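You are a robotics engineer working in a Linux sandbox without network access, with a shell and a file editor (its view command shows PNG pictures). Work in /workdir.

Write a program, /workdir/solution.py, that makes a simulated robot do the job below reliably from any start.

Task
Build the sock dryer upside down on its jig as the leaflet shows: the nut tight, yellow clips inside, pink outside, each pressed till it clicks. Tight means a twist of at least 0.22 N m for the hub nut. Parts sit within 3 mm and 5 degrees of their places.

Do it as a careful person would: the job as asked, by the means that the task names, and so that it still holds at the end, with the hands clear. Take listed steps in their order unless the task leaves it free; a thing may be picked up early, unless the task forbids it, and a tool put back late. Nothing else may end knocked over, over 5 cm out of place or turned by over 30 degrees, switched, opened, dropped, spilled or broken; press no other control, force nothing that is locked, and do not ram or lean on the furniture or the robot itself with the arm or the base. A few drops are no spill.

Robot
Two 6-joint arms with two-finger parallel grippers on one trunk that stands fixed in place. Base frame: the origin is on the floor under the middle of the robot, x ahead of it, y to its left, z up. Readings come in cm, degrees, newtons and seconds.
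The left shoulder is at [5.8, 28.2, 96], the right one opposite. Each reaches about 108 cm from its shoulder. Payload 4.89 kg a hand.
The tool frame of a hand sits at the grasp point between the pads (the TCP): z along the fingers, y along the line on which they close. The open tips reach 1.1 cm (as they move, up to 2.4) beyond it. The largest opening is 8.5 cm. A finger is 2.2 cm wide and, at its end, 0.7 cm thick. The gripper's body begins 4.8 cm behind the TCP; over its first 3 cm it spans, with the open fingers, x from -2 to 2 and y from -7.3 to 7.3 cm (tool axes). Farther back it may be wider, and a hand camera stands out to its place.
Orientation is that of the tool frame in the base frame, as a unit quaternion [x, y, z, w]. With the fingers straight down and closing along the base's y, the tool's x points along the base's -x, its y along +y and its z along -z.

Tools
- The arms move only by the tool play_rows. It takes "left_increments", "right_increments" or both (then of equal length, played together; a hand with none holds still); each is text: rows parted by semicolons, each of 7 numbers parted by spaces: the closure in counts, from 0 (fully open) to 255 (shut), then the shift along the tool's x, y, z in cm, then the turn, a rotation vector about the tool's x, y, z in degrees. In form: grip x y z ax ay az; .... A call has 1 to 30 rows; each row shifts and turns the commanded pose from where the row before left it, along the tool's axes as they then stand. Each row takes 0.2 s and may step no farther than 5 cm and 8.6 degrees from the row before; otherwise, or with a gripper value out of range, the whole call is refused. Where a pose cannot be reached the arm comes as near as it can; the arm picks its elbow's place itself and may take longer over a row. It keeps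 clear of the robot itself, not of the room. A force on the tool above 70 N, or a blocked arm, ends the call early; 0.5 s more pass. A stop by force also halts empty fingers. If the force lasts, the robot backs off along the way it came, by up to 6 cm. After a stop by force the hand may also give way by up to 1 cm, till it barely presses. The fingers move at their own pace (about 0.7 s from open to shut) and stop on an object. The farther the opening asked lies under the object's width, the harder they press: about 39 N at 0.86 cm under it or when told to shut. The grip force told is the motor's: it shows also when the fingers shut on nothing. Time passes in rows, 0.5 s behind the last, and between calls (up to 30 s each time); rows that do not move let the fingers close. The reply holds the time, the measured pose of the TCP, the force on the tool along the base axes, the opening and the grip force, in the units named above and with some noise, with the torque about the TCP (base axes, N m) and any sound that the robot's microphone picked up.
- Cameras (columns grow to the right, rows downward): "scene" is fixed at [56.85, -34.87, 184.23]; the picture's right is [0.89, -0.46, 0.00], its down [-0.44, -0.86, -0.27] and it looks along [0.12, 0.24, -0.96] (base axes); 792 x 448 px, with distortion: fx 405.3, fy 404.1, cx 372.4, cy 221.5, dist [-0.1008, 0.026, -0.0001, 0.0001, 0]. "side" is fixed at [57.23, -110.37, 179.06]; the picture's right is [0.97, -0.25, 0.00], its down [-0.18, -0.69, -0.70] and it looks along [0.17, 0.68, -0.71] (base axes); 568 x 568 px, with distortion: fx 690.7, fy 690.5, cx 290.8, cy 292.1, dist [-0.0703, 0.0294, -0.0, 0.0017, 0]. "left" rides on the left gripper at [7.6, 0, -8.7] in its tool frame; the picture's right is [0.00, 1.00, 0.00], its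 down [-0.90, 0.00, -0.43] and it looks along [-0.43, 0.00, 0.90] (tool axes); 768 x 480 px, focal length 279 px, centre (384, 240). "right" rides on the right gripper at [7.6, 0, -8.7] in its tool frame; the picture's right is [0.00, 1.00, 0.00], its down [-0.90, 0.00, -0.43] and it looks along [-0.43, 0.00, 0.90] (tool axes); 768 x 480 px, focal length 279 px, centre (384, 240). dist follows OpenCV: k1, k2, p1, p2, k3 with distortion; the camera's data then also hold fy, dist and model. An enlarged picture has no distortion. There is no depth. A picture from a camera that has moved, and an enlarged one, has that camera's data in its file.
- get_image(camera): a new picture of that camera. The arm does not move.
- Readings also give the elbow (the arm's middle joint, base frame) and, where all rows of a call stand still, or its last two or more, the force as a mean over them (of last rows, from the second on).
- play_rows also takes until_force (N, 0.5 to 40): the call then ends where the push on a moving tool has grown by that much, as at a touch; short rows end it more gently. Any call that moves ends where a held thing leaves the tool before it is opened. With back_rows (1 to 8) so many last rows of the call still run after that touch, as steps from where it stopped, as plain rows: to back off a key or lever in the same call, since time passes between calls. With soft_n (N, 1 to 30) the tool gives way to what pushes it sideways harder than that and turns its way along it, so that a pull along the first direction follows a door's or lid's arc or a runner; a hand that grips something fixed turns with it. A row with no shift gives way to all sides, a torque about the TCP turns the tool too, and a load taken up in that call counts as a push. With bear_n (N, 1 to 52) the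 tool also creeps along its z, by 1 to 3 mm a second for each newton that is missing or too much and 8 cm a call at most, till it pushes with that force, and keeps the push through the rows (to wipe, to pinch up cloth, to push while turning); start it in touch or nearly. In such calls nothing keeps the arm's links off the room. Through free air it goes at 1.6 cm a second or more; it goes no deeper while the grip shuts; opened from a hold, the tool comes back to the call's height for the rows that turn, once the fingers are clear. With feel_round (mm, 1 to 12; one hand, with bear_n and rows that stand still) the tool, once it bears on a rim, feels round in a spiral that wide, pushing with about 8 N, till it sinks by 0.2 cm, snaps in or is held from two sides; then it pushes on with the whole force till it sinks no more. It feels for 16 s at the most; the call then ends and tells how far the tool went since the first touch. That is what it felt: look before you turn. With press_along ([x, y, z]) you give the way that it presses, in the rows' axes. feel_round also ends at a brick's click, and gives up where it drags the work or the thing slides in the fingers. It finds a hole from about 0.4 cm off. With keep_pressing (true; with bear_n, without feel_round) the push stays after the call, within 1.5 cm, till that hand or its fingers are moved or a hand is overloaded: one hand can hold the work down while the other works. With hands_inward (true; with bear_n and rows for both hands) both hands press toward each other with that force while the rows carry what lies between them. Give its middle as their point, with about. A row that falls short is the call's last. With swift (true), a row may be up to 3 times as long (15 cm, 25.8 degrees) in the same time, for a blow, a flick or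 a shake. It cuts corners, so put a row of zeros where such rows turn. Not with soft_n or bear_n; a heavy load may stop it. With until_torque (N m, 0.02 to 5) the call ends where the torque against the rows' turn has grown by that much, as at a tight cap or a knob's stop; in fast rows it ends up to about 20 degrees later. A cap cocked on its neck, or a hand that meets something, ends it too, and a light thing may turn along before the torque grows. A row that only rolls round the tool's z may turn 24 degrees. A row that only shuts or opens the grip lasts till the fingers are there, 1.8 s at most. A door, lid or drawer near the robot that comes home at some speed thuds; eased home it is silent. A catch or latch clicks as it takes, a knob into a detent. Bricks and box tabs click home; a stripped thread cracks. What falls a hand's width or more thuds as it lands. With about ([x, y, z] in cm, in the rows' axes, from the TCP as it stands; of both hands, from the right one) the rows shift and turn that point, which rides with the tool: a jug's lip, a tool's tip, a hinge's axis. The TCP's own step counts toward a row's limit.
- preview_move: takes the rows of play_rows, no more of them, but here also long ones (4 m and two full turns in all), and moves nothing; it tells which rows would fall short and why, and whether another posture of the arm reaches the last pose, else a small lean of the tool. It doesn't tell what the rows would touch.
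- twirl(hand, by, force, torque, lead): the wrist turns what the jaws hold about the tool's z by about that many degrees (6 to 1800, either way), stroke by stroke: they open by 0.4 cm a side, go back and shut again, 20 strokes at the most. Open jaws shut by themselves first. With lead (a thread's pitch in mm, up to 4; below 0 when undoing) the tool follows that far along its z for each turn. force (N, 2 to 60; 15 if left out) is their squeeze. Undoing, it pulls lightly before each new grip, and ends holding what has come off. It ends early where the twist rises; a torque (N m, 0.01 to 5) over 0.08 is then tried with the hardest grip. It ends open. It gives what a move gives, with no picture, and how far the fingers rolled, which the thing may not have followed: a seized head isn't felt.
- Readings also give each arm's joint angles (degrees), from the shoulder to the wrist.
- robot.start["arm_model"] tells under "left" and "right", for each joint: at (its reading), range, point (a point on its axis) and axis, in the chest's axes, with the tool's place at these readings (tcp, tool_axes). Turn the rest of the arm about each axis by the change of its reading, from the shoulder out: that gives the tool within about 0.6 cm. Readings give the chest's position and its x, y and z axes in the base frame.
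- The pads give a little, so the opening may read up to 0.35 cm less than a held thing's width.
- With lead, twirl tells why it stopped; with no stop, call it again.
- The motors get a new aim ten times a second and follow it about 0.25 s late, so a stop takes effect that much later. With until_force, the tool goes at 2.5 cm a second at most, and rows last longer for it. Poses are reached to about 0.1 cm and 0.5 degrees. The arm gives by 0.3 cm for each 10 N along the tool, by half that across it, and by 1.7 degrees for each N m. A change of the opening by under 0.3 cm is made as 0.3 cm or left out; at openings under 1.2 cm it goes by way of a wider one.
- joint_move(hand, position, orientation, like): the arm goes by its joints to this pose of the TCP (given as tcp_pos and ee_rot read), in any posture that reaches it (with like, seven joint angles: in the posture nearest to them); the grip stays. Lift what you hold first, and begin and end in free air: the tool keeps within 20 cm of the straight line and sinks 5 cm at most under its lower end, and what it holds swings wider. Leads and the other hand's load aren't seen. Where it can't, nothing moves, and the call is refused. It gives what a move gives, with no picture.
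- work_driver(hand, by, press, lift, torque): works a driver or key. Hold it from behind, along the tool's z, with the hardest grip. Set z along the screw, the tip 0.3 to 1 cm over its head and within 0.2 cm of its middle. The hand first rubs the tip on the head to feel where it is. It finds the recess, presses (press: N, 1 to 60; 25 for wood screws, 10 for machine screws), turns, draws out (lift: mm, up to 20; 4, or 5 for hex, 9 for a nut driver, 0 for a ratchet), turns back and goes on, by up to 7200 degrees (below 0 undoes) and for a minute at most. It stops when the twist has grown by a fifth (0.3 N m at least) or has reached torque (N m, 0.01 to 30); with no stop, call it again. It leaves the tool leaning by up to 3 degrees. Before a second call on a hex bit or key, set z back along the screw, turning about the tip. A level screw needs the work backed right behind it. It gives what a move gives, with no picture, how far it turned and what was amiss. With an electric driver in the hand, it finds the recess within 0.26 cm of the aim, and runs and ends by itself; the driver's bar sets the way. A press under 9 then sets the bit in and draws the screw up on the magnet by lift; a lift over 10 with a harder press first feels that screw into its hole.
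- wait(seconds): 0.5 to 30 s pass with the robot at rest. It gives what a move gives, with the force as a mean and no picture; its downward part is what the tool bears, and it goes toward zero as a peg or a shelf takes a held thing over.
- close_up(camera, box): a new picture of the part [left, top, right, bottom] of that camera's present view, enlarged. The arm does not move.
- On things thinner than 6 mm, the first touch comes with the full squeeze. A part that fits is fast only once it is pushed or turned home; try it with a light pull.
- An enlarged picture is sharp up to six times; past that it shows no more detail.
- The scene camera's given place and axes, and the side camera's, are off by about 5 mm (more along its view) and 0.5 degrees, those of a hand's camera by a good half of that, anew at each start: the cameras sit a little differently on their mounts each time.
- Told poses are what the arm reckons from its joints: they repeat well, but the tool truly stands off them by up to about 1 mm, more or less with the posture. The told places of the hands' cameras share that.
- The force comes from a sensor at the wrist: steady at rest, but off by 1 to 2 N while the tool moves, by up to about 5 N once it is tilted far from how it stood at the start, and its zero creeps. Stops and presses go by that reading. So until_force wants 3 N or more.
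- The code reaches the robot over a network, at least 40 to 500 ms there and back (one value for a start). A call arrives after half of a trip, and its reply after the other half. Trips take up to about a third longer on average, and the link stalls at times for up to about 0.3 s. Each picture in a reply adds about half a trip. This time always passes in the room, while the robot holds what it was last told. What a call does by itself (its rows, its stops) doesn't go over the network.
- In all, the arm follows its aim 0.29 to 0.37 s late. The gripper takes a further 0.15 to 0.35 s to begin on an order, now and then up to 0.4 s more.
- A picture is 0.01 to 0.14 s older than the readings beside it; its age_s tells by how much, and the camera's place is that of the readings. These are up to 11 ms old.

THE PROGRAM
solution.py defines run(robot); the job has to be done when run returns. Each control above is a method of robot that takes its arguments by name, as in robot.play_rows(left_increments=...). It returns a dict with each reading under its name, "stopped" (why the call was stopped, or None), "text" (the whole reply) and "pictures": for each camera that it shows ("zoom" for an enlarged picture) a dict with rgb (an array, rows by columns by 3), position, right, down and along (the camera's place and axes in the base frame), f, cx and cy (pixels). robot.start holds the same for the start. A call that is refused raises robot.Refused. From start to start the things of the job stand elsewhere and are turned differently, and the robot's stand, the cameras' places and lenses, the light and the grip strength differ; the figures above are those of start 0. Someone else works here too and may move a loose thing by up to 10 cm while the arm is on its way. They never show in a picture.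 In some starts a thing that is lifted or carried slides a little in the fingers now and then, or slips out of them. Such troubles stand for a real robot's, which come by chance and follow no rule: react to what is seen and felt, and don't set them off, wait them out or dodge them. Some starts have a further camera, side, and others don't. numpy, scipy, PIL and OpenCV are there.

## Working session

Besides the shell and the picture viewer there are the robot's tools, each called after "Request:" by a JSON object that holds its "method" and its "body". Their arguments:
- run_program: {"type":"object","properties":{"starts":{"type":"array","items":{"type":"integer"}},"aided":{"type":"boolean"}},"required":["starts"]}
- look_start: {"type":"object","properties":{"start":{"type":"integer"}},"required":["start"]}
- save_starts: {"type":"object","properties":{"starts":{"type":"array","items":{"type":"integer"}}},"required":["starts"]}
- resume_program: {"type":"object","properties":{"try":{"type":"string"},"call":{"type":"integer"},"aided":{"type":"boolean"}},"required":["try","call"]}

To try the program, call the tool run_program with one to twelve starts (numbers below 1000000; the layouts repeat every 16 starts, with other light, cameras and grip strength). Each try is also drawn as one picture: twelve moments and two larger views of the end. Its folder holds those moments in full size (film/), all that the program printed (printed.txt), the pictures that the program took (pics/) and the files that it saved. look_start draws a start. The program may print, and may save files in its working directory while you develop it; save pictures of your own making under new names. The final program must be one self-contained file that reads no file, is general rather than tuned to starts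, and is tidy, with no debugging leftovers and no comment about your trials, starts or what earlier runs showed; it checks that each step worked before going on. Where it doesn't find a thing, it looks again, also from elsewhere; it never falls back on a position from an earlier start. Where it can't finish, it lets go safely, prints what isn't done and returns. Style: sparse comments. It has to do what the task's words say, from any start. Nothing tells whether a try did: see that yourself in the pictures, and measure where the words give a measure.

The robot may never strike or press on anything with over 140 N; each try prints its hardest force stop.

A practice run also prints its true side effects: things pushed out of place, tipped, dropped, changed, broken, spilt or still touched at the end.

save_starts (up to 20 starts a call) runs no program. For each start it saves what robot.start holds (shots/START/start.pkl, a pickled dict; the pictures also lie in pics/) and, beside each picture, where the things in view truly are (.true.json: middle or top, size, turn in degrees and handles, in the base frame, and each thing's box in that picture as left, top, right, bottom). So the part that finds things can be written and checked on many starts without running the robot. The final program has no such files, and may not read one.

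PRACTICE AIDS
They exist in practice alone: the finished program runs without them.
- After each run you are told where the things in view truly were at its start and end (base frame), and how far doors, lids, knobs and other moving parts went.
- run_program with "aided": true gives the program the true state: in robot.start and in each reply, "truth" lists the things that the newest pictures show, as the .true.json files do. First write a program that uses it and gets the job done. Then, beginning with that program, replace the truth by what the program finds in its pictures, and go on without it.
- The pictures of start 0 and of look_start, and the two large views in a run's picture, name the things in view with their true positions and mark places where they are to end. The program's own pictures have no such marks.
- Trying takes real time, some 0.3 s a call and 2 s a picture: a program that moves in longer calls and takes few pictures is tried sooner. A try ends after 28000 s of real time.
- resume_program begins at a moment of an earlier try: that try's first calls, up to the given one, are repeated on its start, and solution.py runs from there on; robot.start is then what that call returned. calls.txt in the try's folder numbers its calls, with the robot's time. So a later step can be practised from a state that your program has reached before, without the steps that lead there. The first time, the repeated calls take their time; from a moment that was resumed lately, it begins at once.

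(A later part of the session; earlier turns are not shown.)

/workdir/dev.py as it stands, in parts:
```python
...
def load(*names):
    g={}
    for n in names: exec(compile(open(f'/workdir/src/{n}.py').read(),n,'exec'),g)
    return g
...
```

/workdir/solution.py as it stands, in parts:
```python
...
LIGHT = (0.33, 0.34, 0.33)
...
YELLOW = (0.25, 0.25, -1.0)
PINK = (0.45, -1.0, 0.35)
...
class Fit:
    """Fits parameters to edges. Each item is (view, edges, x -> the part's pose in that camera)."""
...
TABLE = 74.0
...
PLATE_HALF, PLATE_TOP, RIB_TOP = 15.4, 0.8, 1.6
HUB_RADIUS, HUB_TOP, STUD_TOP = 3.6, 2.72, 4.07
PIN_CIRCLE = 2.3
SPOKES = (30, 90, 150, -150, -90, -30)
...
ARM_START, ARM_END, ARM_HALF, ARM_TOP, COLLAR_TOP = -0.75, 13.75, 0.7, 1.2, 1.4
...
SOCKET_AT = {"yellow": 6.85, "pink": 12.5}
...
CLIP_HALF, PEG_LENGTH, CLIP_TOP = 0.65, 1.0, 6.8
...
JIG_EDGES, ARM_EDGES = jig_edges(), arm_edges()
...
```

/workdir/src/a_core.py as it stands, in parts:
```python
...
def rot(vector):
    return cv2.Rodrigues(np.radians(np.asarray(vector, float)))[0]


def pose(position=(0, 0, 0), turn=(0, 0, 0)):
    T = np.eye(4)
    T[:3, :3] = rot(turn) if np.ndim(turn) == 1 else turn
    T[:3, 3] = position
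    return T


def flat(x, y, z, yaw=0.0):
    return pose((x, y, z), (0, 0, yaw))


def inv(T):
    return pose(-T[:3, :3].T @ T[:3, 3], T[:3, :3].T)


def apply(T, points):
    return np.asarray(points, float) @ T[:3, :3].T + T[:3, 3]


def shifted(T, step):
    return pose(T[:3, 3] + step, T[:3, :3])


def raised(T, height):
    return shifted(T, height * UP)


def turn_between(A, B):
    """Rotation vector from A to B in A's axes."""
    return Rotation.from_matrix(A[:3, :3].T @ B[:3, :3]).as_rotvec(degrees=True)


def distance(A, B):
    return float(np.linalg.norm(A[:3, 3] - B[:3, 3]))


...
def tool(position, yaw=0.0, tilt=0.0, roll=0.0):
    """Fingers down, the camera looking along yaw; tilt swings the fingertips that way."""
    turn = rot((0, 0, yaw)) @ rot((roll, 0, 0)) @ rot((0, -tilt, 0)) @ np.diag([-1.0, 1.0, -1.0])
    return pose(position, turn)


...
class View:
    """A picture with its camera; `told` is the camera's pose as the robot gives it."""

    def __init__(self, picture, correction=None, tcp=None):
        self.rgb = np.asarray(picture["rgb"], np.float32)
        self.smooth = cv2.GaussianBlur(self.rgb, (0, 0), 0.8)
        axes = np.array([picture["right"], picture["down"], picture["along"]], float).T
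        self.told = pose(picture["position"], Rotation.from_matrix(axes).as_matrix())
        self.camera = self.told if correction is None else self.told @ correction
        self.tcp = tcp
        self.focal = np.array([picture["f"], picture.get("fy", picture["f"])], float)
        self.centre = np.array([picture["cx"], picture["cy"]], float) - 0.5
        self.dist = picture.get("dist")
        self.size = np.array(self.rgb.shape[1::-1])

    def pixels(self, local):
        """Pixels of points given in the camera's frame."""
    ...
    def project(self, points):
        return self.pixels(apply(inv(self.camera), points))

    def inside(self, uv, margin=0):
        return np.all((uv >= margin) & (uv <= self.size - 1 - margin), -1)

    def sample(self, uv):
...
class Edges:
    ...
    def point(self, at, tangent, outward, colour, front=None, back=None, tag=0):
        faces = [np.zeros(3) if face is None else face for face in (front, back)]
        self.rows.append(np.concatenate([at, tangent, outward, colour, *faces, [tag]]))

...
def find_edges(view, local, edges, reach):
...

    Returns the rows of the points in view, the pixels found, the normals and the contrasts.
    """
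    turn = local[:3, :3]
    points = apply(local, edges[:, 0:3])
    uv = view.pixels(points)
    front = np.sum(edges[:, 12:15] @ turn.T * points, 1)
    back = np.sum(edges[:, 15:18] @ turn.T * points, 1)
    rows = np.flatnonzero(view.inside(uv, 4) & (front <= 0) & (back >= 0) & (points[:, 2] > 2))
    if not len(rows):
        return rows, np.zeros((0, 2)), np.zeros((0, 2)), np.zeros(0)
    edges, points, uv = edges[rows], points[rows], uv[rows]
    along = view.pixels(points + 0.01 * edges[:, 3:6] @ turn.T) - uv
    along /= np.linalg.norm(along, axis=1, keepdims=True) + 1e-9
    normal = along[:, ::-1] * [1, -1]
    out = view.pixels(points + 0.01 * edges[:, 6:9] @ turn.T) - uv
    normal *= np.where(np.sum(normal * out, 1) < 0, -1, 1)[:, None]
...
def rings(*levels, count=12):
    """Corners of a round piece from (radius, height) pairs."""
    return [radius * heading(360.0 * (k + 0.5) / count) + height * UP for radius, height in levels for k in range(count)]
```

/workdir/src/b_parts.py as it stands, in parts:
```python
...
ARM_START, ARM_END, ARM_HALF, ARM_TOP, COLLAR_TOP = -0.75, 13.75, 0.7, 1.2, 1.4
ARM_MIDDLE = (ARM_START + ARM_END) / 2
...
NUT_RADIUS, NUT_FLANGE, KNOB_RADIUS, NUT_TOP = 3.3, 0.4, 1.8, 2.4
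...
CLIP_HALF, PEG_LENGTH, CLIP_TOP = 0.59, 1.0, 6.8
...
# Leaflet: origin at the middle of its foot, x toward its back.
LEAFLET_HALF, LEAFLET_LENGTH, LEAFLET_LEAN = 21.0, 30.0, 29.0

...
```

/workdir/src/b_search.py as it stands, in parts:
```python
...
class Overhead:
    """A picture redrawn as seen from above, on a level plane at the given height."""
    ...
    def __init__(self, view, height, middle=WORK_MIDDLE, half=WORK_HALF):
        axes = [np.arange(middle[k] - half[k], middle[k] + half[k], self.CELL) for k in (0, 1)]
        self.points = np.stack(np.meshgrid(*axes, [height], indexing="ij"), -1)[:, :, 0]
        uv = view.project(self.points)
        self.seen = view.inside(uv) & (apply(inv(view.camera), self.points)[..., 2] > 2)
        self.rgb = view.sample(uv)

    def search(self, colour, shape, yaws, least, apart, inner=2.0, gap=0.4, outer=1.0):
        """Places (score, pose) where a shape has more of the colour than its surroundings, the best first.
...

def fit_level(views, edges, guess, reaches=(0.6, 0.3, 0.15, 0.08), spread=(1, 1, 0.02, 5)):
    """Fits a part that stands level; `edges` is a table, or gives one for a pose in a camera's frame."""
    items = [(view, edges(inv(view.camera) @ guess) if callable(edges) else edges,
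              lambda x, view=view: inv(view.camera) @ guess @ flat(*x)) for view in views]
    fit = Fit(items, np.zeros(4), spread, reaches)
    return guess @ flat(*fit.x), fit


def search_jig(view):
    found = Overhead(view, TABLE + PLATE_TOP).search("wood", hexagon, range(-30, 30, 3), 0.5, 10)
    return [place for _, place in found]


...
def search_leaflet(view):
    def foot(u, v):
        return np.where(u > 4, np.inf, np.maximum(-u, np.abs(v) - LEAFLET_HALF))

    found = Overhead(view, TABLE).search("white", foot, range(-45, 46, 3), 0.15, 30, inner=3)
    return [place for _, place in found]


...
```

View /workdir/v/a.png

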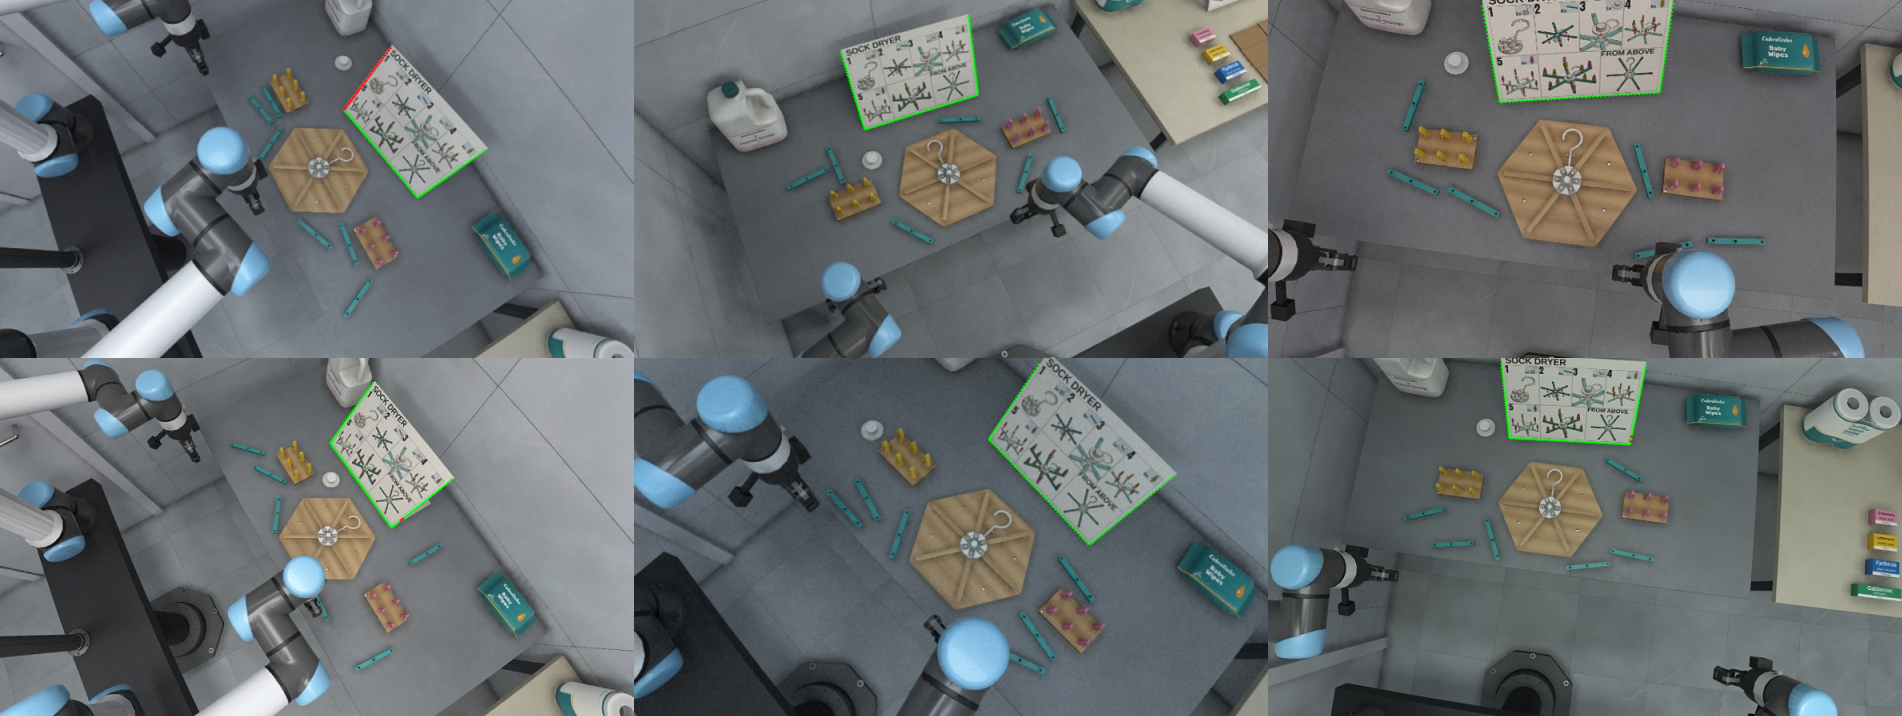

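```bash
cd /workdir; sed -i 's/LEAFLET_HALF, LEAFLET_LENGTH, LEAFLET_LEAN = 21.0, 30.0, 29.0/LEAFLET_HALF, LEAFLET_LENGTH, LEAFLET_LEAN = 21.15, 30.3, 30.0/' src/b_parts.py
python3 - <<'E'
import re
p='/workdir/src/a_core.py';s=open(p).read()
s=s.replace('''    """A picture with its camera; `told` is the camera's pose as the robot gives it."""

    def __init__(self, picture, correction=None, tcp=None):''','''    """A picture with its camera; `told` is the camera's pose as the robot gives it."""

    def __init__(self, picture, correction=None):''')
s=s.replace("        self.tcp = tcp\n","")
s=s.replace('''        self.size = np.array(self.rgb.shape[1::-1])
''','''        self.size = np.array(self.rgb.shape[1::-1])
        self.hidden = np.zeros(self.rgb.shape[:2], np.uint8)
''')
s=s.replace('''    def inside(self, uv, margin=0):
        return np.all((uv >= margin) & (uv <= self.size - 1 - margin), -1)
''','''    def hide(self, corners):
        """Leaves out what a convex body with these corners covers."""
        cv2.fillConvexPoly(self.hidden, cv2.convexHull(self.project(corners).astype(np.int32)), 1)

    def shows(self, uv, margin=0):
        cell = np.clip(uv, margin, self.size - 1 - margin)
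        return np.all(cell == uv, -1) & (self.hidden[cell[..., 1].astype(int), cell[..., 0].astype(int)] == 0)
''')
s=s.replace("view.inside(uv, 4)","view.shows(uv, 4)")
open(p,'w').write(s)
p='/workdir/src/b_search.py';s=open(p).read()
s=s.replace("view.inside(uv)","view.shows(uv)")
open(p,'w').write(s)
E
cat > src/c_hand.py <<'E'


# ---------------------------------------------------------------- the robot

SHOULDER_X, SHOULDER_Y, SHOULDER_Z = 6.0, 42.0, 96.0
ARM_LENGTH, WRIST_SIDE, WRIST_AHEAD, HAND_LENGTH = 81.7, 13.4, 10.0, 24.22
ROLL_LIMIT = 168.0
FINGER_HALF, TIP_THICKNESS = 1.1, 0.7
SHUT, WIDE = 0.0, 8.5
STIFFNESS = 18.0  # N for each cm that the tool is held back from its aim


class Trouble(Exception):
    """A step didn't work as it should."""


def finger_reach(opening):
    return np.sqrt(32.6 - (opening / 2 - 0.6) ** 2) - 3.3


def hand_balls(opening):
    """The hand as balls (x, y, z, radius) in the tool frame."""
    inner, tip = opening / 2, finger_reach(opening)
    balls = [(0, 0, z, 4.0) for z in (-8.8, -12, -15, -18, -21)]
    balls += [(8.4, 0, -9.8, 2.2), (5.2, 0, -11, 1.6), (-4, 0, -10, 2.2)]
    for sign in (1, -1):
        balls += [(x, sign * (inner + 0.35), tip - 0.35, 0.35) for x in (-0.75, 0, 0.75)]
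        balls += [(x, sign * (inner + 0.65), tip - back, 0.65) for x in (-0.5, 0.5) for back in (1.2, 2.2, 3.2)]
        balls += [(x, sign * (inner + 1.2), tip - 4.7, 1.3) for x in (-0.7, 0.7)]
        balls += [(0, sign * (inner / 2 + 2.8), -4.6, 2.0), (0, sign * 5.2, -7, 2.1)]
    return np.array(balls, float)


def finger_corners(opening):
    """Corners of the convex pieces of the fingers and the palm, in the tool frame."""
    inner, tip = opening / 2, finger_reach(opening)
    yield [(x, y, z) for x in (-2.2, 2.2) for y in (-7.3, 7.3) for z in (-4.7, -7)]
    for sign in (1, -1):
        yield [(x, sign * (inner + y), tip - back) for x in (-1.2, 1.2)
               for y, back in ((-0.05, -0.1), (0.8, -0.1), (1.4, 0.6), (1.4, 4), (-0.05, 4))]
        yield [(x, sign * y, z) for x in (-2, 2)
               for y, z in ((inner, tip - 4), (inner + 2.5, tip - 4), (7.3, -6), (1, -6))]


def posture(side, T):
    """The reach left over, the last joint's angle and the wrist's points for a tool pose."""
    sign = 1 if side == "left" else -1
    shoulder = np.array([SHOULDER_X, sign * SHOULDER_Y, SHOULDER_Z])
    wrist = T[:3, 3] - HAND_LENGTH * T[:3, 2] - shoulder
    azimuth = np.arctan2(wrist[1], wrist[0]) + sign * np.arcsin(WRIST_SIDE / max(np.hypot(*wrist[:2]), 20))
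    across = np.array([-np.sin(azimuth), np.cos(azimuth), 0.0])
    z = T[:3, 2]
    ahead = np.array([-z[2] * across[1], z[2] * across[0], z[0] * across[1] - z[1] * across[0]])
    ahead /= np.linalg.norm(ahead)
    inner = wrist - WRIST_AHEAD * ahead
    outer = inner + sign * WRIST_SIDE * across
    roll = np.degrees(np.arctan2(T[:3, 1] @ ahead, -T[:3, 0] @ ahead))
    return ARM_LENGTH - np.linalg.norm(outer), roll, np.array([wrist, inner, outer]) + shoulder


def reaches(side, T, spare=0.7):
    left_over, roll, _ = posture(side, T)
    return left_over > spare and abs(roll) < ROLL_LIMIT


def within_reach(side, T, spare=0.3):
    """The pose, drawn toward the shoulder as far as is needed."""
    for _ in range(6):
        left_over, _, points = posture(side, T)
        if left_over >= spare:
            break
        inward = np.array([SHOULDER_X, SHOULDER_Y if side == "left" else -SHOULDER_Y, points[2, 2]]) - points[2]
        T = shifted(T, (spare - left_over + 0.05) * inward / np.linalg.norm(inward))
    return T


def line(side, start, goal, step):
    """Poses along a straight line; the last joint turns the way that its range allows."""
    swing = np.cross(start[:3, 2], goal[:3, 2])
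    swing *= np.degrees(np.arccos(np.clip(start[:3, 2] @ goal[:3, 2], -1, 1))) / max(np.linalg.norm(swing), 1e-9)
    roll_from, roll_to = posture(side, start)[1], posture(side, goal)[1]

    def between(share):
        T = within_reach(side, pose(start[:3, 3] + share * (goal[:3, 3] - start[:3, 3]),
                                    rot(share * swing) @ start[:3, :3]), 0.1)
        missing = roll_from + share * (roll_to - roll_from) - posture(side, T)[1]
        return T @ pose(turn=(0, 0, missing))

    count = max(1, int(np.ceil(distance(start, goal) / step)), int(abs(roll_to - roll_from) / 30))
    while True:
        poses = [between((k + 1) / count) for k in range(count - 1)] + [goal]
        pairs = list(zip([start] + poses, poses))
        turns = [np.linalg.norm(turn_between(a, b)) for a, b in pairs]
        if max(turns) < 8.3 and max(distance(a, b) for a, b in pairs) < 4.9:
            return poses
        if count > 500:
            raise Trouble("no smooth way for the hand")
        count = max(count + 1, int(sum(turns) / 8.3))


class Hand:
    def __init__(self, robot, side):
        self.robot, self.side = robot, side
        self.sign = 1 if side == "left" else -1
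        self.rest = tool((40, 38 * self.sign, 104))
        self.opening = WIDE
        self.part = self.held = self.jig = None
        self.correction = np.eye(4)
        self.read(robot.start)
        view = View(robot.start["pictures"][side])
        self.focal, self.centre = view.focal[0], view.centre + 0.5
        self.mounts = [inv(self.pose) @ view.told]

    def read(self, reply):
        self.pose = pose(reply[self.side + "_tcp_pos"],
                         Rotation.from_quat(reply[self.side + "_ee_rot"]).as_matrix())
        self.force = np.array(reply[self.side + "_wrist_force"], float)
        self.width = reply[self.side + "_gripper_width"]
        self.stopped, self.text = reply.get("stopped"), reply["text"]

    def play(self, poses, **options):
        """Goes through the poses, one row each. Returns False if the move was stopped."""
        counts = int(round(np.clip(255 * (1 - self.opening / 8.53), 0, 255)))
        rows, last = [], self.pose
        for T in poses:
            step = np.concatenate([apply(inv(last), T[:3, 3]), turn_between(last, T)])
            rows.append(" ".join([str(counts)] + [f"{value:.4f}" for value in step]))
            last = T
        for first in range(0, len(rows), 30):
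            self.read(self.robot.play_rows(**{self.side + "_increments": ";".join(rows[first:first + 30])}, **options))
            if self.stopped:
                return False
        return True

    def move(self, *goals, step=4.0, settle=0, **options):
        poses, last = [], self.pose
        for goal in goals:
            poses += [last] * bool(poses) + line(self.side, last, goal, step)
            last = goal
        return self.play(poses + [last] * settle, **options)

    def rise(self, height, **options):
        return self.move(within_reach(self.side, raised(self.pose, height), 0.1), **options)

    def set_opening(self, opening):
        self.opening = opening
        self.play([self.pose] * 2)

    def look(self, at=None, size=None):
        """A picture from the hand's camera; with `at`, enlarged to about `size` cm around that point."""
        if at is None:
            picture = self.robot.get_image(camera=self.side)["pictures"][self.side]
        else:
            local = apply(inv(self.pose @ self.mount() @ self.correction), at)
            half = np.clip(0.5 * size * self.focal / local[2] * np.array([1.6, 1.0]), (64, 40), self.centre)
            middle = np.clip(self.centre + self.focal * local[:2] / local[2], half, 2 * self.centre - half)
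            box = [int(v) for v in np.concatenate([middle - half, middle + half])]
            picture = self.robot.close_up(camera=self.side, box=box)["pictures"]["zoom"]
        view = View(picture, self.correction)
        self.mounts.append(inv(self.pose) @ view.told)
        self.pose = view.told @ inv(self.mount())
        for corners in finger_corners(self.width):
            view.hide(apply(self.pose, corners))
        return view

    def mount(self):
        turn = Rotation.from_matrix([T[:3, :3] for T in self.mounts]).mean().as_matrix()
        return pose(np.median([T[:3, 3] for T in self.mounts], 0), turn)
E
cat > src/d_room.py <<'E'


# ---------------------------------------------------------------- keeping clear

def box(T, middle, half, radius=0.0):
    """A box in the frame T, grown sideways by a radius."""
    return T @ pose(middle), half, radius


def slab(T, half, top, radius=0.0):
    return box(T, (0, 0, top - 2), (*half, 2), radius)


class Part:
    """An arm, the nut or a clip (kind "yellow" or "pink"); `spoke` tells where it is built in."""

    def __init__(self, kind, place):
        self.kind, self.pose, self.spoke = kind, place, None

    def middle(self):
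        return apply(self.pose, {"arm": (ARM_MIDDLE, 0, 0.7), "nut": (0, 0, 1.2)}.get(self.kind, (0, 0, 3.4)))

    def boxes(self):
        if self.kind == "arm":
            return [box(self.pose, (ARM_MIDDLE, 0, 0.7), (ARM_END - ARM_MIDDLE, ARM_HALF, 0.7))]
        if self.kind == "nut":
            return [box(self.pose, (0, 0, top / 2), (0, 0, top / 2), radius)
                    for top, radius in ((NUT_FLANGE, NUT_RADIUS), (NUT_TOP, KNOB_RADIUS))]
        return [box(self.pose, (0, 0, 3.9), (0.9, CLIP_HALF, 2.9))]

    def balls(self):
        if self.kind == "arm":
            return np.array([(x, 0, 0.7, 0.75) for x in np.linspace(0, 13, 14)])
        if self.kind == "nut":
            return np.array([(*at, 0.4) for at in rings((2.9, 0.4), count=16) + rings((1.5, 0.4), count=8)])
        return np.array([(0, 0, 0.3, 0.3)] + [(0, 0, z, 0.9) for z in (2, 3.3, 4.6, 5.9)])


def placed(T, balls):
    return np.column_stack([apply(T, balls[:, :3]), balls[:, 3]])


class Room:
    def __init__(self, boxes):
        self.turns = np.array([T[:3, :3] for T, _, _ in boxes])
        self.middles = np.array([T[:3, 3] for T, _, _ in boxes])
        self.halves = np.array([half for _, half, _ in boxes], float)
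        self.radii = np.array([radius for _, _, radius in boxes])

    def gap(self, balls):
        local = (balls[None, :, :3] - self.middles[:, None]) @ self.turns
        x, y, z = np.moveaxis(np.abs(local) - self.halves[:, None], -1, 0)
        side = np.hypot(np.maximum(x, 0), np.maximum(y, 0)) + np.minimum(np.maximum(x, y), 0) - self.radii[:, None]
        away = np.hypot(np.maximum(side, 0), np.maximum(z, 0)) + np.minimum(np.maximum(side, z), 0)
        return float((away - balls[:, 3]).min())

    def clearance(self, side, T, balls):
        """The gap round a tool pose, for balls in the tool frame and the wrist."""
        wrist = np.column_stack([posture(side, T)[2], np.full(3, 6.5)])
        return self.gap(np.vstack([placed(T, balls), wrist]))

    def route(self, side, start, goal, balls, margin=1.2):
        """Waypoints of a low way that keeps clear."""
        ends = [self.clearance(side, T, balls) for T in (start, goal)]
        level, best = max(start[2, 3], goal[2, 3]), (-np.inf, None)
        for lift, back in ((0, 0), (1.5, 0), (3, 0), (5, 0), (8, 0), (3, 8), (8, 8), (12, 0), (8, 16), (16, 16)):
            tops = [within_reach(side, shifted(T, (-back, 0, level + lift - T[2, 3]))) for T in (start, goal)]
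            stops = [start] + [T for T, end in zip(tops, (start, goal)) if distance(T, end) > 0.3] + [goal]
            spare = np.inf
            for a, b in zip(stops, stops[1:]):
                for T in line(side, a, b, 1.2):
                    need = min(margin, *(gap - 0.15 + 0.1 * np.hypot(*(T - end)[:2, 3])
                                         for gap, end in zip(ends, (start, goal))))
                    spare = min(spare, self.clearance(side, T, balls) - need)
            if spare >= 0:
                return stops[1:]
            best = max(best, (spare, stops[1:]), key=lambda entry: entry[0])
        if best[0] < -margin / 2:
            raise Trouble("no clear way for the hand")
        return best[1]


# ---------------------------------------------------------------- grips

OPENING = {"arm": 2.7, "nut": 5.2, "yellow": 2.8, "pink": 2.8}
HELD_WIDTH = {"arm": 2 * ARM_HALF, "nut": 2 * KNOB_RADIUS, "yellow": 2 * CLIP_HALF, "pink": 2 * CLIP_HALF}


def pinch(x, floor, kind, yaw, tilt, roll=0.0):
    """A grip at x on a part's axis, with the lowest corner of the fingertips at the height `floor`."""
    T = tool((0, 0, 0), yaw, tilt, roll)
    tip = finger_reach(HELD_WIDTH[kind])
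    corners = [(i * FINGER_HALF, k * (OPENING[kind] / 2 + TIP_THICKNESS), tip) for i in (1, -1) for k in (1, -1)]
    contact = apply(T, (0, 0, tip - 0.6))
    return shifted(T, (x - contact[0], -contact[1], floor - apply(T, corners)[:, 2].min()))


def grips(kind):
    """Tool poses in a part's frame, each with a cost that grows the less plain the grip is."""
    if kind == "arm":
        return [(abs(tilt) / 10 + abs(roll) / 2 + extra + (yaw == 180) * 0.8, pinch(x, 0.15, kind, yaw, tilt, roll))
                for x, extra in ((4.0, 0), (9.7, 1), (6.0, 1), (2.8, 1.5), (11.5, 2.5)) for yaw in (0, 180)
                for tilt in (0, 10, -10, 20, -20, 30, -30, 40, -40) for roll in (0, 6, -6, 12, -12, 18, -18)]
    if kind == "nut":
        return [(tilt / 5, pinch(0, NUT_FLANGE + 0.15, kind, yaw, tilt))
                for yaw in range(0, 360, 15) for tilt in (0, 10, 20, 30, 38, 45)]
    return [(abs(tilt - 10) / 8 + (tilt < 0), tool((0, 0, 5.8), yaw, tilt))
            for yaw in (0, 180) for tilt in range(-35, 31, 5)]


GRIPS = {kind: sorted(grips(kind), key=lambda entry: entry[0]) for kind in OPENING}
E
```

```text
(no output)
```

```bash
cd /workdir; cat > src/e_world.py <<'E'


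# ---------------------------------------------------------------- what lies where, and plans

HOVER = 3.0


class World:
    def __init__(self):
        self.jig = self.leaflet = None
        self.blocks, self.parts = [], []

    def loose(self, kind):
        return [part for part in self.parts if part.kind == kind and part.spoke is None]

    def built(self, kind):
        return {part.spoke: part for part in self.parts if part.kind == kind and part.spoke is not None}

    def room(self, without=None):
        """The table counts as a little lower than it is, as fingertips must come close to it."""
        boxes = [slab(self.jig, (60, 120), -0.85),
                 slab(self.jig, (0, 0), HUB_TOP, HUB_RADIUS), slab(self.jig, (0, 0), STUD_TOP, STUD_RADIUS)]
        for spoke in SPOKES[:3]:
            boxes += [slab(self.jig @ flat(0, 0, 0, spoke - 30), (PLATE_HALF, PLATE_HALF / np.sqrt(3)), PLATE_TOP),
                      slab(self.jig @ flat(0, 0, 0, spoke), (16.2, 0.68), RIB_TOP)]
        boxes += [slab(block, BLOCK_HALF, BLOCK_TOP) for block in self.blocks]
        if self.leaflet is not None:
            boxes += [box(self.leaflet @ pose(turn=(0, LEAFLET_LEAN, 0)), (4, 0, LEAFLET_LENGTH / 2),
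                          (4, LEAFLET_HALF, LEAFLET_LENGTH / 2 + 0.5), 0.6)]
        return Room(boxes + [piece for part in self.parts if part is not without for piece in part.boxes()])

    def seats(self, kind, jig, spoke):
        """The poses in which a part is in its place."""
        if kind == "arm":
            return [jig @ flat(0, 0, 0, spoke) @ flat(PIN_CIRCLE, 0, RIB_TOP)]
        if kind == "nut":
            return [jig @ flat(0, 0, RIB_TOP + ARM_TOP, yaw) for yaw in range(0, 360, 30)]
        arm = jig @ inv(self.jig) @ self.built("arm")[spoke].pose
        return [arm @ flat(SOCKET_AT[kind], 0, COLLAR_TOP - PEG_LENGTH, yaw) for yaw in (0, 180)]

    def holes(self):
        return [block @ flat(x, y, BLOCK_TOP - PEG_LENGTH) for block in self.blocks for x, y in BLOCK_HOLES]

    def stands(self, part):
        """Free places where a part can be put down for a new grip."""
        room, found = self.room(without=part), []
        if part.kind in SOCKET_AT:
            places = self.holes() + [self.seats(part.kind, self.jig, spoke)[0] for spoke in self.built("arm")]
            others = [other.pose for other in self.parts if other.kind in SOCKET_AT and other is not part]
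            return [place @ flat(0, 0, 0, yaw) for place in places for yaw in (0, 180)
                    if all(distance(place, other) > 2.5 for other in others)]
        for x in np.arange(-14, 8, 3.5):
            for y in np.arange(-49, 50, 3.5):
                for yaw in range(0, 360, 90):
                    place = self.jig @ flat(x, y, 0, yaw) @ flat(-ARM_MIDDLE * (part.kind == "arm"), 0, 0)
                    balls = placed(place, part.balls())
                    if apply(inv(self.jig), balls[:, :3])[:, 0].min() > -18 and room.gap(balls) > 0.75 \
                            and room.gap(balls + (0, 0, 1.6, 1.5)) > 0.5:
                        found.append(place)
        return found


def awkwardness(room, side, T, kind):
    """The cost of gripping or letting go at a tool pose; endless where that can't be done."""
    if not reaches(side, T) or not reaches(side, raised(T, HOVER), 0.3):
        return np.inf
    gap = room.clearance(side, T, hand_balls(OPENING[kind]))
    return np.inf if gap < 0.2 else 6 * max(0.0, 0.7 - gap) + max(0.0, 1.5 - gap) / 2


def best_goal(room, side, part, grip, goals):
    """The cost and the entry of `goals` (pairs of a pose and a label) that suits a grip best."""
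    costs = [awkwardness(room, side, place @ grip, part.kind) + distance(place @ grip, part.pose @ grip) / 15
             for place, _ in goals]
    return (min(costs), goals[int(np.argmin(costs))]) if goals else (np.inf, None)


def best_grip(room, side, part, goals):
    """The cost, the grip and the entry of `goals` for moving a part in one go."""
    best = (np.inf, None, None)
    for cost, grip in GRIPS[part.kind]:
        if cost >= best[0]:
            break
        cost += awkwardness(room, side, part.pose @ grip, part.kind)
        if cost < best[0]:
            more, goal = best_goal(room, side, part, grip, goals)
            if cost + more < best[0]:
                best = (cost + more, grip, goal)
    return best
E
cat > pl.py <<'E'
from dev import *
G=load('a_core','b_parts','b_search','c_hand','d_room','e_world');globals().update(G)
import json,time
HUB=[(78,-9),(83,1),(78,-14),(83,-4),(78,1),(83,-9),(78,1),(78,1),(83,-4),(83,-14),(83,-9),(78,-4),(78,1),(78,-4),(78,-9),(83,-4)]
LF=[(22.9,-4.5,9),(26,-1.6,-4.5),(26.8,-.1,-7),(25.6,-5,2.5),(23,-.6,11),(22.4,12.6,1),(24.1,-2.8,0),(25.6,-.8,-4),(24.8,-3.3,4.5),(17,-1,12),(17.4,-6.1,0),(18.9,-.5,-3),(26,-8.1,6),(21.7,10.4,1),(25.1,-7.4,-11),(22.6,-8.7,-5)]
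def world(s):
    W=World();W.jig=flat(HUB[s][0]+.2,HUB[s][1],74);W.leaflet=W.jig@flat(*LF[s][:2],0,LF[s][2])
    W.blocks=[W.jig@flat(4.6,y,0,90) for y in(31.5,-31.5)]
    W.parts=[Part('yellow' if k<6 else 'pink',h) for k,h in enumerate(W.holes())]
    for x in json.load(open(f'shots/{s}/pics/000_scene.true.json'))['things']:
        if 'arm' in x['name']: W.parts.append(Part('arm',flat(*x['centre'][:2],74,x['yaw'])@flat(-6.5,0,0)))
        if 'nut' in x['name']: W.parts.append(Part('nut',flat(*x['centre'][:2],74)))
    return W
def desc(g): 
    z=g[:3,2];return 'x%.0f c%.0f t%.0f r%.0f'%(g[0,3],np.degrees(np.arctan2(-g[1,0],-g[0,0])),np.degrees(np.arcsin(-g[2,0])),np.degrees(np.arcsin(g[2,1])))
if __name__=='__main__':
  for s in range(16):
    W=world(s);t0=time.time();o=[]
    for k in range(6):
        part=min(W.loose('arm'),key=lambda p:p.middle()[0]);side='left' if part.middle()[1]>0 else 'right'
        goals=[(T,sp) for sp in SPOKES if sp not in W.built('arm') for T in W.seats('arm',W.jig,sp)]
        c,g,goal=best_grip(W.room(part),side,part,goals)
        if g is None: o.append('ARM FAIL %s'%part.middle());goal=goals[0]
        elif c>4.5 or abs(g[2,1])>.01: o.append('arm %s %.1f %s'%(part.middle()[:2].round(),c,desc(g)))
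        part.pose,part.spoke=goal
    part=W.loose('nut')[0];side='left' if part.middle()[1]>0 else 'right'
    c,g,goal=best_grip(W.room(part),side,part,[(T,0) for T in W.seats('nut',W.jig,0)]);o.append('nut %.1f %s'%(c,g is not None and desc(g)));part.pose,part.spoke=W.seats('nut',W.jig,0)[0],0
    for kind in SOCKET_AT:
        l=[]
        for sp in ((-30,30,-90,90,-150,150) if kind=='yellow' else (30,-30,90,-90,150,-150)):
            goals=[(T,sp) for T in W.seats(kind,W.jig,sp)]
            R=[(best_grip(W.room(p),side,p,goals),side,p) for p in W.loose(kind) for side in('left','right')]
            (c,g,goal),side,p=min(R,key=lambda r:r[0][0])
            if g is None: l.append('FAIL');goal=goals[0]
            else: l.append(side[0]+desc(g).split()[2])
            p.pose,p.spoke=goal
        o.append(' '.join(l))
    print(s,HUB[s],' | '.join(o),'%.1fs'%(time.time()-t0))
E
python3 pl.py
```

```text
0 (78, -9) arm [ 75. -37.] 7.1 x3 c-0 t30 r0 | arm [75. 22.] 10.7 x4 c180 t-0 r-12 | nut 9.5 x-1 c-15 t30 r0 | lt15 lt10 lt10 lt10 lt10 lt10 | rt10 rt10 rt10 rt10 rt10 rt10 0.5s
1 (83, 1) arm [101. -11.] 6.8 x11 c-0 t-30 r0 | arm [101.  44.] 9.2 x4 c-0 t-0 r-12 | ARM FAIL [101.9  33.9  74.7] | nut 4.5 x-0 c-0 t10 r0 | lt15 lt10 lt10 lt10 lt10 lt10 | FAIL rt25 rt25 rt10 rt10 rt10 0.4s
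2 (78, -14) arm [66. 10.] 4.6 x3 c-0 t20 r0 | nut 2.8 x0 c-0 t-0 r0 | rt10 rt15 lt25 lt10 lt10 lt10 | rt10 rt10 rt10 rt10 rt10 rt10 0.4s
3 (83, -4) arm [102.  28.] 11.5 x4 c-0 t-0 r-18 | arm [106. -39.] 5.6 x3 c-0 t20 r0 | nut 6.1 x-1 c-0 t20 r0 | lt20 lt15 lt15 lt10 lt10 lt10 | rt25 rt15 rt10 rt10 rt10 rt10 0.3s
4 (78, 1) nut 9.2 x-1 c30 t30 r0 | lt10 lt10 lt10 lt10 lt10 lt10 | rt20 rt10 rt10 rt10 rt10 rt10 0.4s
5 (83, -9) arm [77. 24.] 4.8 x3 c-0 t20 r0 | arm [111. -32.] 5.4 x3 c-0 t30 r0 | nut 4.3 x-0 c-30 t10 r0 | lt30 lt30 lt30 lt10 lt10 lt10 | rt20 rt10 rt10 rt10 rt10 rt10 0.3s
6 (78, 1) arm [102.  32.] 7.3 x4 c1 t10 r-6 | nut 4.3 x-0 c60 t10 r0 | lt10 lt10 lt10 lt10 lt10 lt10 | rt20 rt10 rt10 rt10 rt10 rt10 0.4s
7 (78, 1) nut 4.2 x0 c-0 t-0 r0 | lt10 lt10 lt10 lt10 lt10 lt10 | rt20 rt10 rt10 rt10 rt10 rt10 0.5s
8 (83, -4) arm [100. -27.] 6.0 x10 c-0 t-0 r6 | nut 10.4 x-1 c-0 t38 r0 | lt20 lt15 lt15 lt10 lt10 lt10 | rt25 rt15 rt10 rt10 rt10 rt10 0.3s
9 (83, -14) arm [86.  7.] 5.1 x4 c180 t10 r0 | arm [103. -49.] 9.0 x4 c-0 t-0 r-12 | arm [107.  17.] 9.4 x3 c-177 t-30 r6 | nut 2.5 x0 c90 t-0 r0 | rt20 rt-35 FAIL lt10 lt10 lt10 | rt15 rt10 rt10 rt10 rt10 rt10 0.4s
10 (83, -9) nut 4.8 x-0 c30 t10 r0 | lt30 lt30 lt30 lt10 lt10 lt10 | rt20 rt10 rt10 rt10 rt10 rt10 0.3s
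11 (78, -4) arm [72. 12.] 11.5 x10 c-0 t-0 r12 | nut 3.2 x0 c-0 t-0 r0 | lt10 lt10 lt10 lt10 lt10 lt10 | rt15 rt10 rt10 rt10 rt10 rt10 0.5s
12 (78, 1) arm [97. -8.] 5.3 x3 c-0 t30 r0 | nut 4.2 x-0 c15 t10 r0 | lt10 lt10 lt10 lt10 lt10 lt10 | rt20 rt10 rt10 rt10 rt10 rt10 0.3s
13 (78, -4) arm [91. 10.] 5.2 x9 c-0 t20 r0 | nut 4.2 x0 c-0 t-0 r0 | lt10 lt10 lt10 lt10 lt10 lt10 | rt15 rt10 rt10 rt10 rt10 rt10 0.4s
14 (78, -9) arm [99. 36.] 4.5 x4 c180 t-0 r0 | nut 4.8 x-0 c30 t10 r0 | lt15 lt10 lt10 lt10 lt10 lt10 | rt10 rt10 rt10 rt10 rt10 rt10 0.4s
15 (83, -4) arm [101. -27.] 9.5 x4 c2 t10 r-12 | nut 4.4 x0 c-0 t-0 r0 | lt20 lt15 lt15 lt10 lt10 lt10 | rt25 rt15 rt10 rt10 rt10 rt10 0.5s
```

```bash
cd /workdir; python3 - <<'E'
p='/workdir/src/b_search.py';s=open(p).read()
a=s.index('def fit_level');b=s.index('def search_jig')
s=s[:a]+'''LEVEL = (1, 1, 0.02, 0.05, 0.05, 5)
COARSE, FINE = (1.2, 0.6, 0.3, 0.15), (0.4, 0.2, 0.1, 0.06)


def fit_pose(views, edges, guess, spread=LEVEL, reaches=FINE, pivot=(0, 0, 0)):
    """Fits a pose; `edges` is a table, or gives one for a pose in a camera's frame.

    `spread` tells how far the guess may be off along its own axes and round them, at the pivot.
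    """
    before, after = guess @ pose(pivot), inv(pose(pivot))
    items = [(view, edges(inv(view.camera) @ guess) if callable(edges) else edges,
              lambda x, start=inv(view.camera) @ before: start @ pose(x[:3], x[3:]) @ after) for view in views]
    fit = Fit(items, np.zeros(6), spread, reaches)
    return before @ pose(fit.x[:3], fit.x[3:]) @ after, fit


def part_edges(kind, without=None):
    if kind == "arm":
        return ARM_EDGES
    solid, colour = {"nut": (NUT_SOLID, LIGHT), "yellow": (CLIP_SOLID, YELLOW), "pink": (CLIP_SOLID, PINK)}[kind]

    def outline(local):
        table = solid.outline(local, colour)
        return table[table[:, 18] != without]

    return outline


'''+s[b:]
s=s.replace('''    found = Overhead(view, TABLE).search("white", foot, range(-45, 46, 3), 0.15, 30, inner=3)
''','''    found = Overhead(view, TABLE).search("white", foot, range(-45, 46, 3), 0.15, 4, inner=3)
''')
s=s.replace("return np.where(u > 4, np.inf, np.maximum(-u, np.abs(v) - LEAFLET_HALF))","return np.maximum(np.where(u > 4, u, -u), np.abs(v) - LEAFLET_HALF)")
open(p,'w').write(s)
p='/workdir/src/d_room.py';s=open(p).read()
s=s.replace('''OPENING = {"arm": 2.7,''','''HOVER = {"arm": 3.0, "nut": 3.5, "yellow": 4.8, "pink": 4.8}
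OPENING = {"arm": 2.4,''')
s=s.replace("(11.5, 2.5))","(12.5, 2.5))").replace("range(-35, 31, 5)","range(-35, 36, 5)")
open(p,'w').write(s)
p='/workdir/src/e_world.py';s=open(p).read()
s=s.replace("HOVER = 3.0\n\n\n","").replace("raised(T, HOVER)","raised(T, HOVER[kind])")
open(p,'w').write(s)
E
python3 pl.py
```

```text
0 (78, -9) arm [ 75. -37.] 5.6 x12 c-0 t-0 r0 | arm [75. 22.] 10.5 x4 c180 t-0 r-12 | nut 9.5 x-1 c-15 t30 r0 | rt15 lt10 lt15 lt10 lt10 lt10 | rt10 rt10 rt10 rt10 rt10 rt10 0.4s
1 (83, 1) arm [ 89. -44.] 4.6 x4 c180 t-0 r0 | arm [101. -11.] 6.9 x11 c-0 t-30 r0 | arm [101.  44.] 9.6 x4 c-0 t-0 r-12 | ARM FAIL [101.9  33.9  74.7] | nut 4.5 x-0 c-0 t10 r0 | lt15 lt10 lt10 lt10 lt10 lt10 | rt35 rt25 rt25 rt10 rt10 rt10 0.4s
2 (78, -14) arm [66. 10.] 4.6 x3 c-0 t20 r0 | arm [76. 30.] 4.6 x4 c180 t-0 r0 | nut 2.8 x0 c-0 t-0 r0 | rt10 rt15 lt25 lt10 lt10 lt10 | rt10 rt10 rt10 rt10 rt10 rt10 0.5s
3 (83, -4) arm [102.  28.] 12.2 x4 c-0 t-0 r-18 | arm [106. -39.] 5.7 x3 c-0 t20 r0 | nut 6.1 x-1 c-0 t20 r0 | lt20 lt15 lt20 lt10 lt10 lt10 | rt25 rt15 rt15 rt10 rt10 rt10 0.3s
4 (78, 1) nut 9.2 x-1 c30 t30 r0 | lt10 lt10 lt10 lt10 lt10 lt10 | rt20 rt10 rt10 rt10 rt10 rt10 0.4s
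5 (83, -9) arm [75. 38.] 4.7 x4 c180 t-0 r0 | arm [77. 24.] 4.9 x3 c-0 t20 r0 | arm [111. -32.] 5.5 x3 c-0 t30 r0 | nut 4.3 x-0 c-30 t10 r0 | lt30 lt30 lt30 lt10 lt10 lt10 | rt20 rt10 rt10 rt10 rt10 rt10 0.4s
6 (78, 1) arm [102.  32.] 7.5 x4 c1 t10 r-6 | nut 4.3 x-0 c60 t10 r0 | lt10 lt10 lt10 lt10 lt10 lt10 | rt20 rt10 rt10 rt10 rt10 rt10 0.4s
7 (78, 1) nut 4.2 x0 c-0 t-0 r0 | lt10 lt10 lt10 lt10 lt10 lt10 | rt20 rt10 rt10 rt10 rt10 rt10 0.5s
8 (83, -4) arm [100. -27.] 6.3 x10 c-0 t-0 r6 | nut 10.4 x-1 c-0 t38 r0 | lt20 lt15 lt20 lt10 lt10 lt10 | rt25 rt15 rt15 rt10 rt10 rt10 0.3s
9 (83, -14) arm [86.  7.] 4.9 x4 c180 t10 r0 | arm [103. -49.] 9.1 x3 c3 t30 r-6 | arm [107.  17.] 9.5 x3 c-177 t-30 r6 | nut 2.5 x0 c90 t-0 r0 | rt20 rt35 FAIL lt10 lt10 lt10 | rt15 rt10 rt10 rt10 rt10 rt10 0.4s
10 (83, -9) arm [103. -54.] 4.5 x4 c-0 t10 r0 | nut 4.8 x-0 c30 t10 r0 | lt30 lt30 lt30 lt10 lt10 lt10 | rt20 rt10 rt10 rt10 rt10 rt10 0.4s
11 (78, -4) arm [72. 12.] 9.7 x13 c180 t20 r0 | nut 3.2 x0 c-0 t-0 r0 | lt10 lt10 lt10 lt10 lt10 lt10 | rt15 rt10 rt10 rt10 rt10 rt10 0.5s
12 (78, 1) arm [97. -8.] 5.4 x3 c-0 t30 r0 | nut 4.2 x-0 c15 t10 r0 | lt10 lt10 lt10 lt10 lt10 lt10 | rt20 rt10 rt10 rt10 rt10 rt10 0.3s
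13 (78, -4) arm [91. 10.] 5.0 x9 c-0 t20 r0 | nut 4.2 x0 c-0 t-0 r0 | lt10 lt10 lt10 lt10 lt10 lt10 | rt15 rt10 rt10 rt10 rt10 rt10 0.5s
14 (78, -9) arm [99. 36.] 4.8 x4 c180 t-0 r0 | nut 4.8 x-0 c30 t10 r0 | rt15 lt10 lt15 lt10 lt10 lt10 | rt10 rt10 rt10 rt10 rt10 rt10 0.4s
15 (83, -4) arm [101. -27.] 9.8 x4 c2 t10 r-12 | nut 4.4 x0 c-0 t-0 r0 | lt20 lt15 lt20 lt10 lt10 lt10 | rt25 rt15 rt15 rt10 rt10 rt10 0.5s
```

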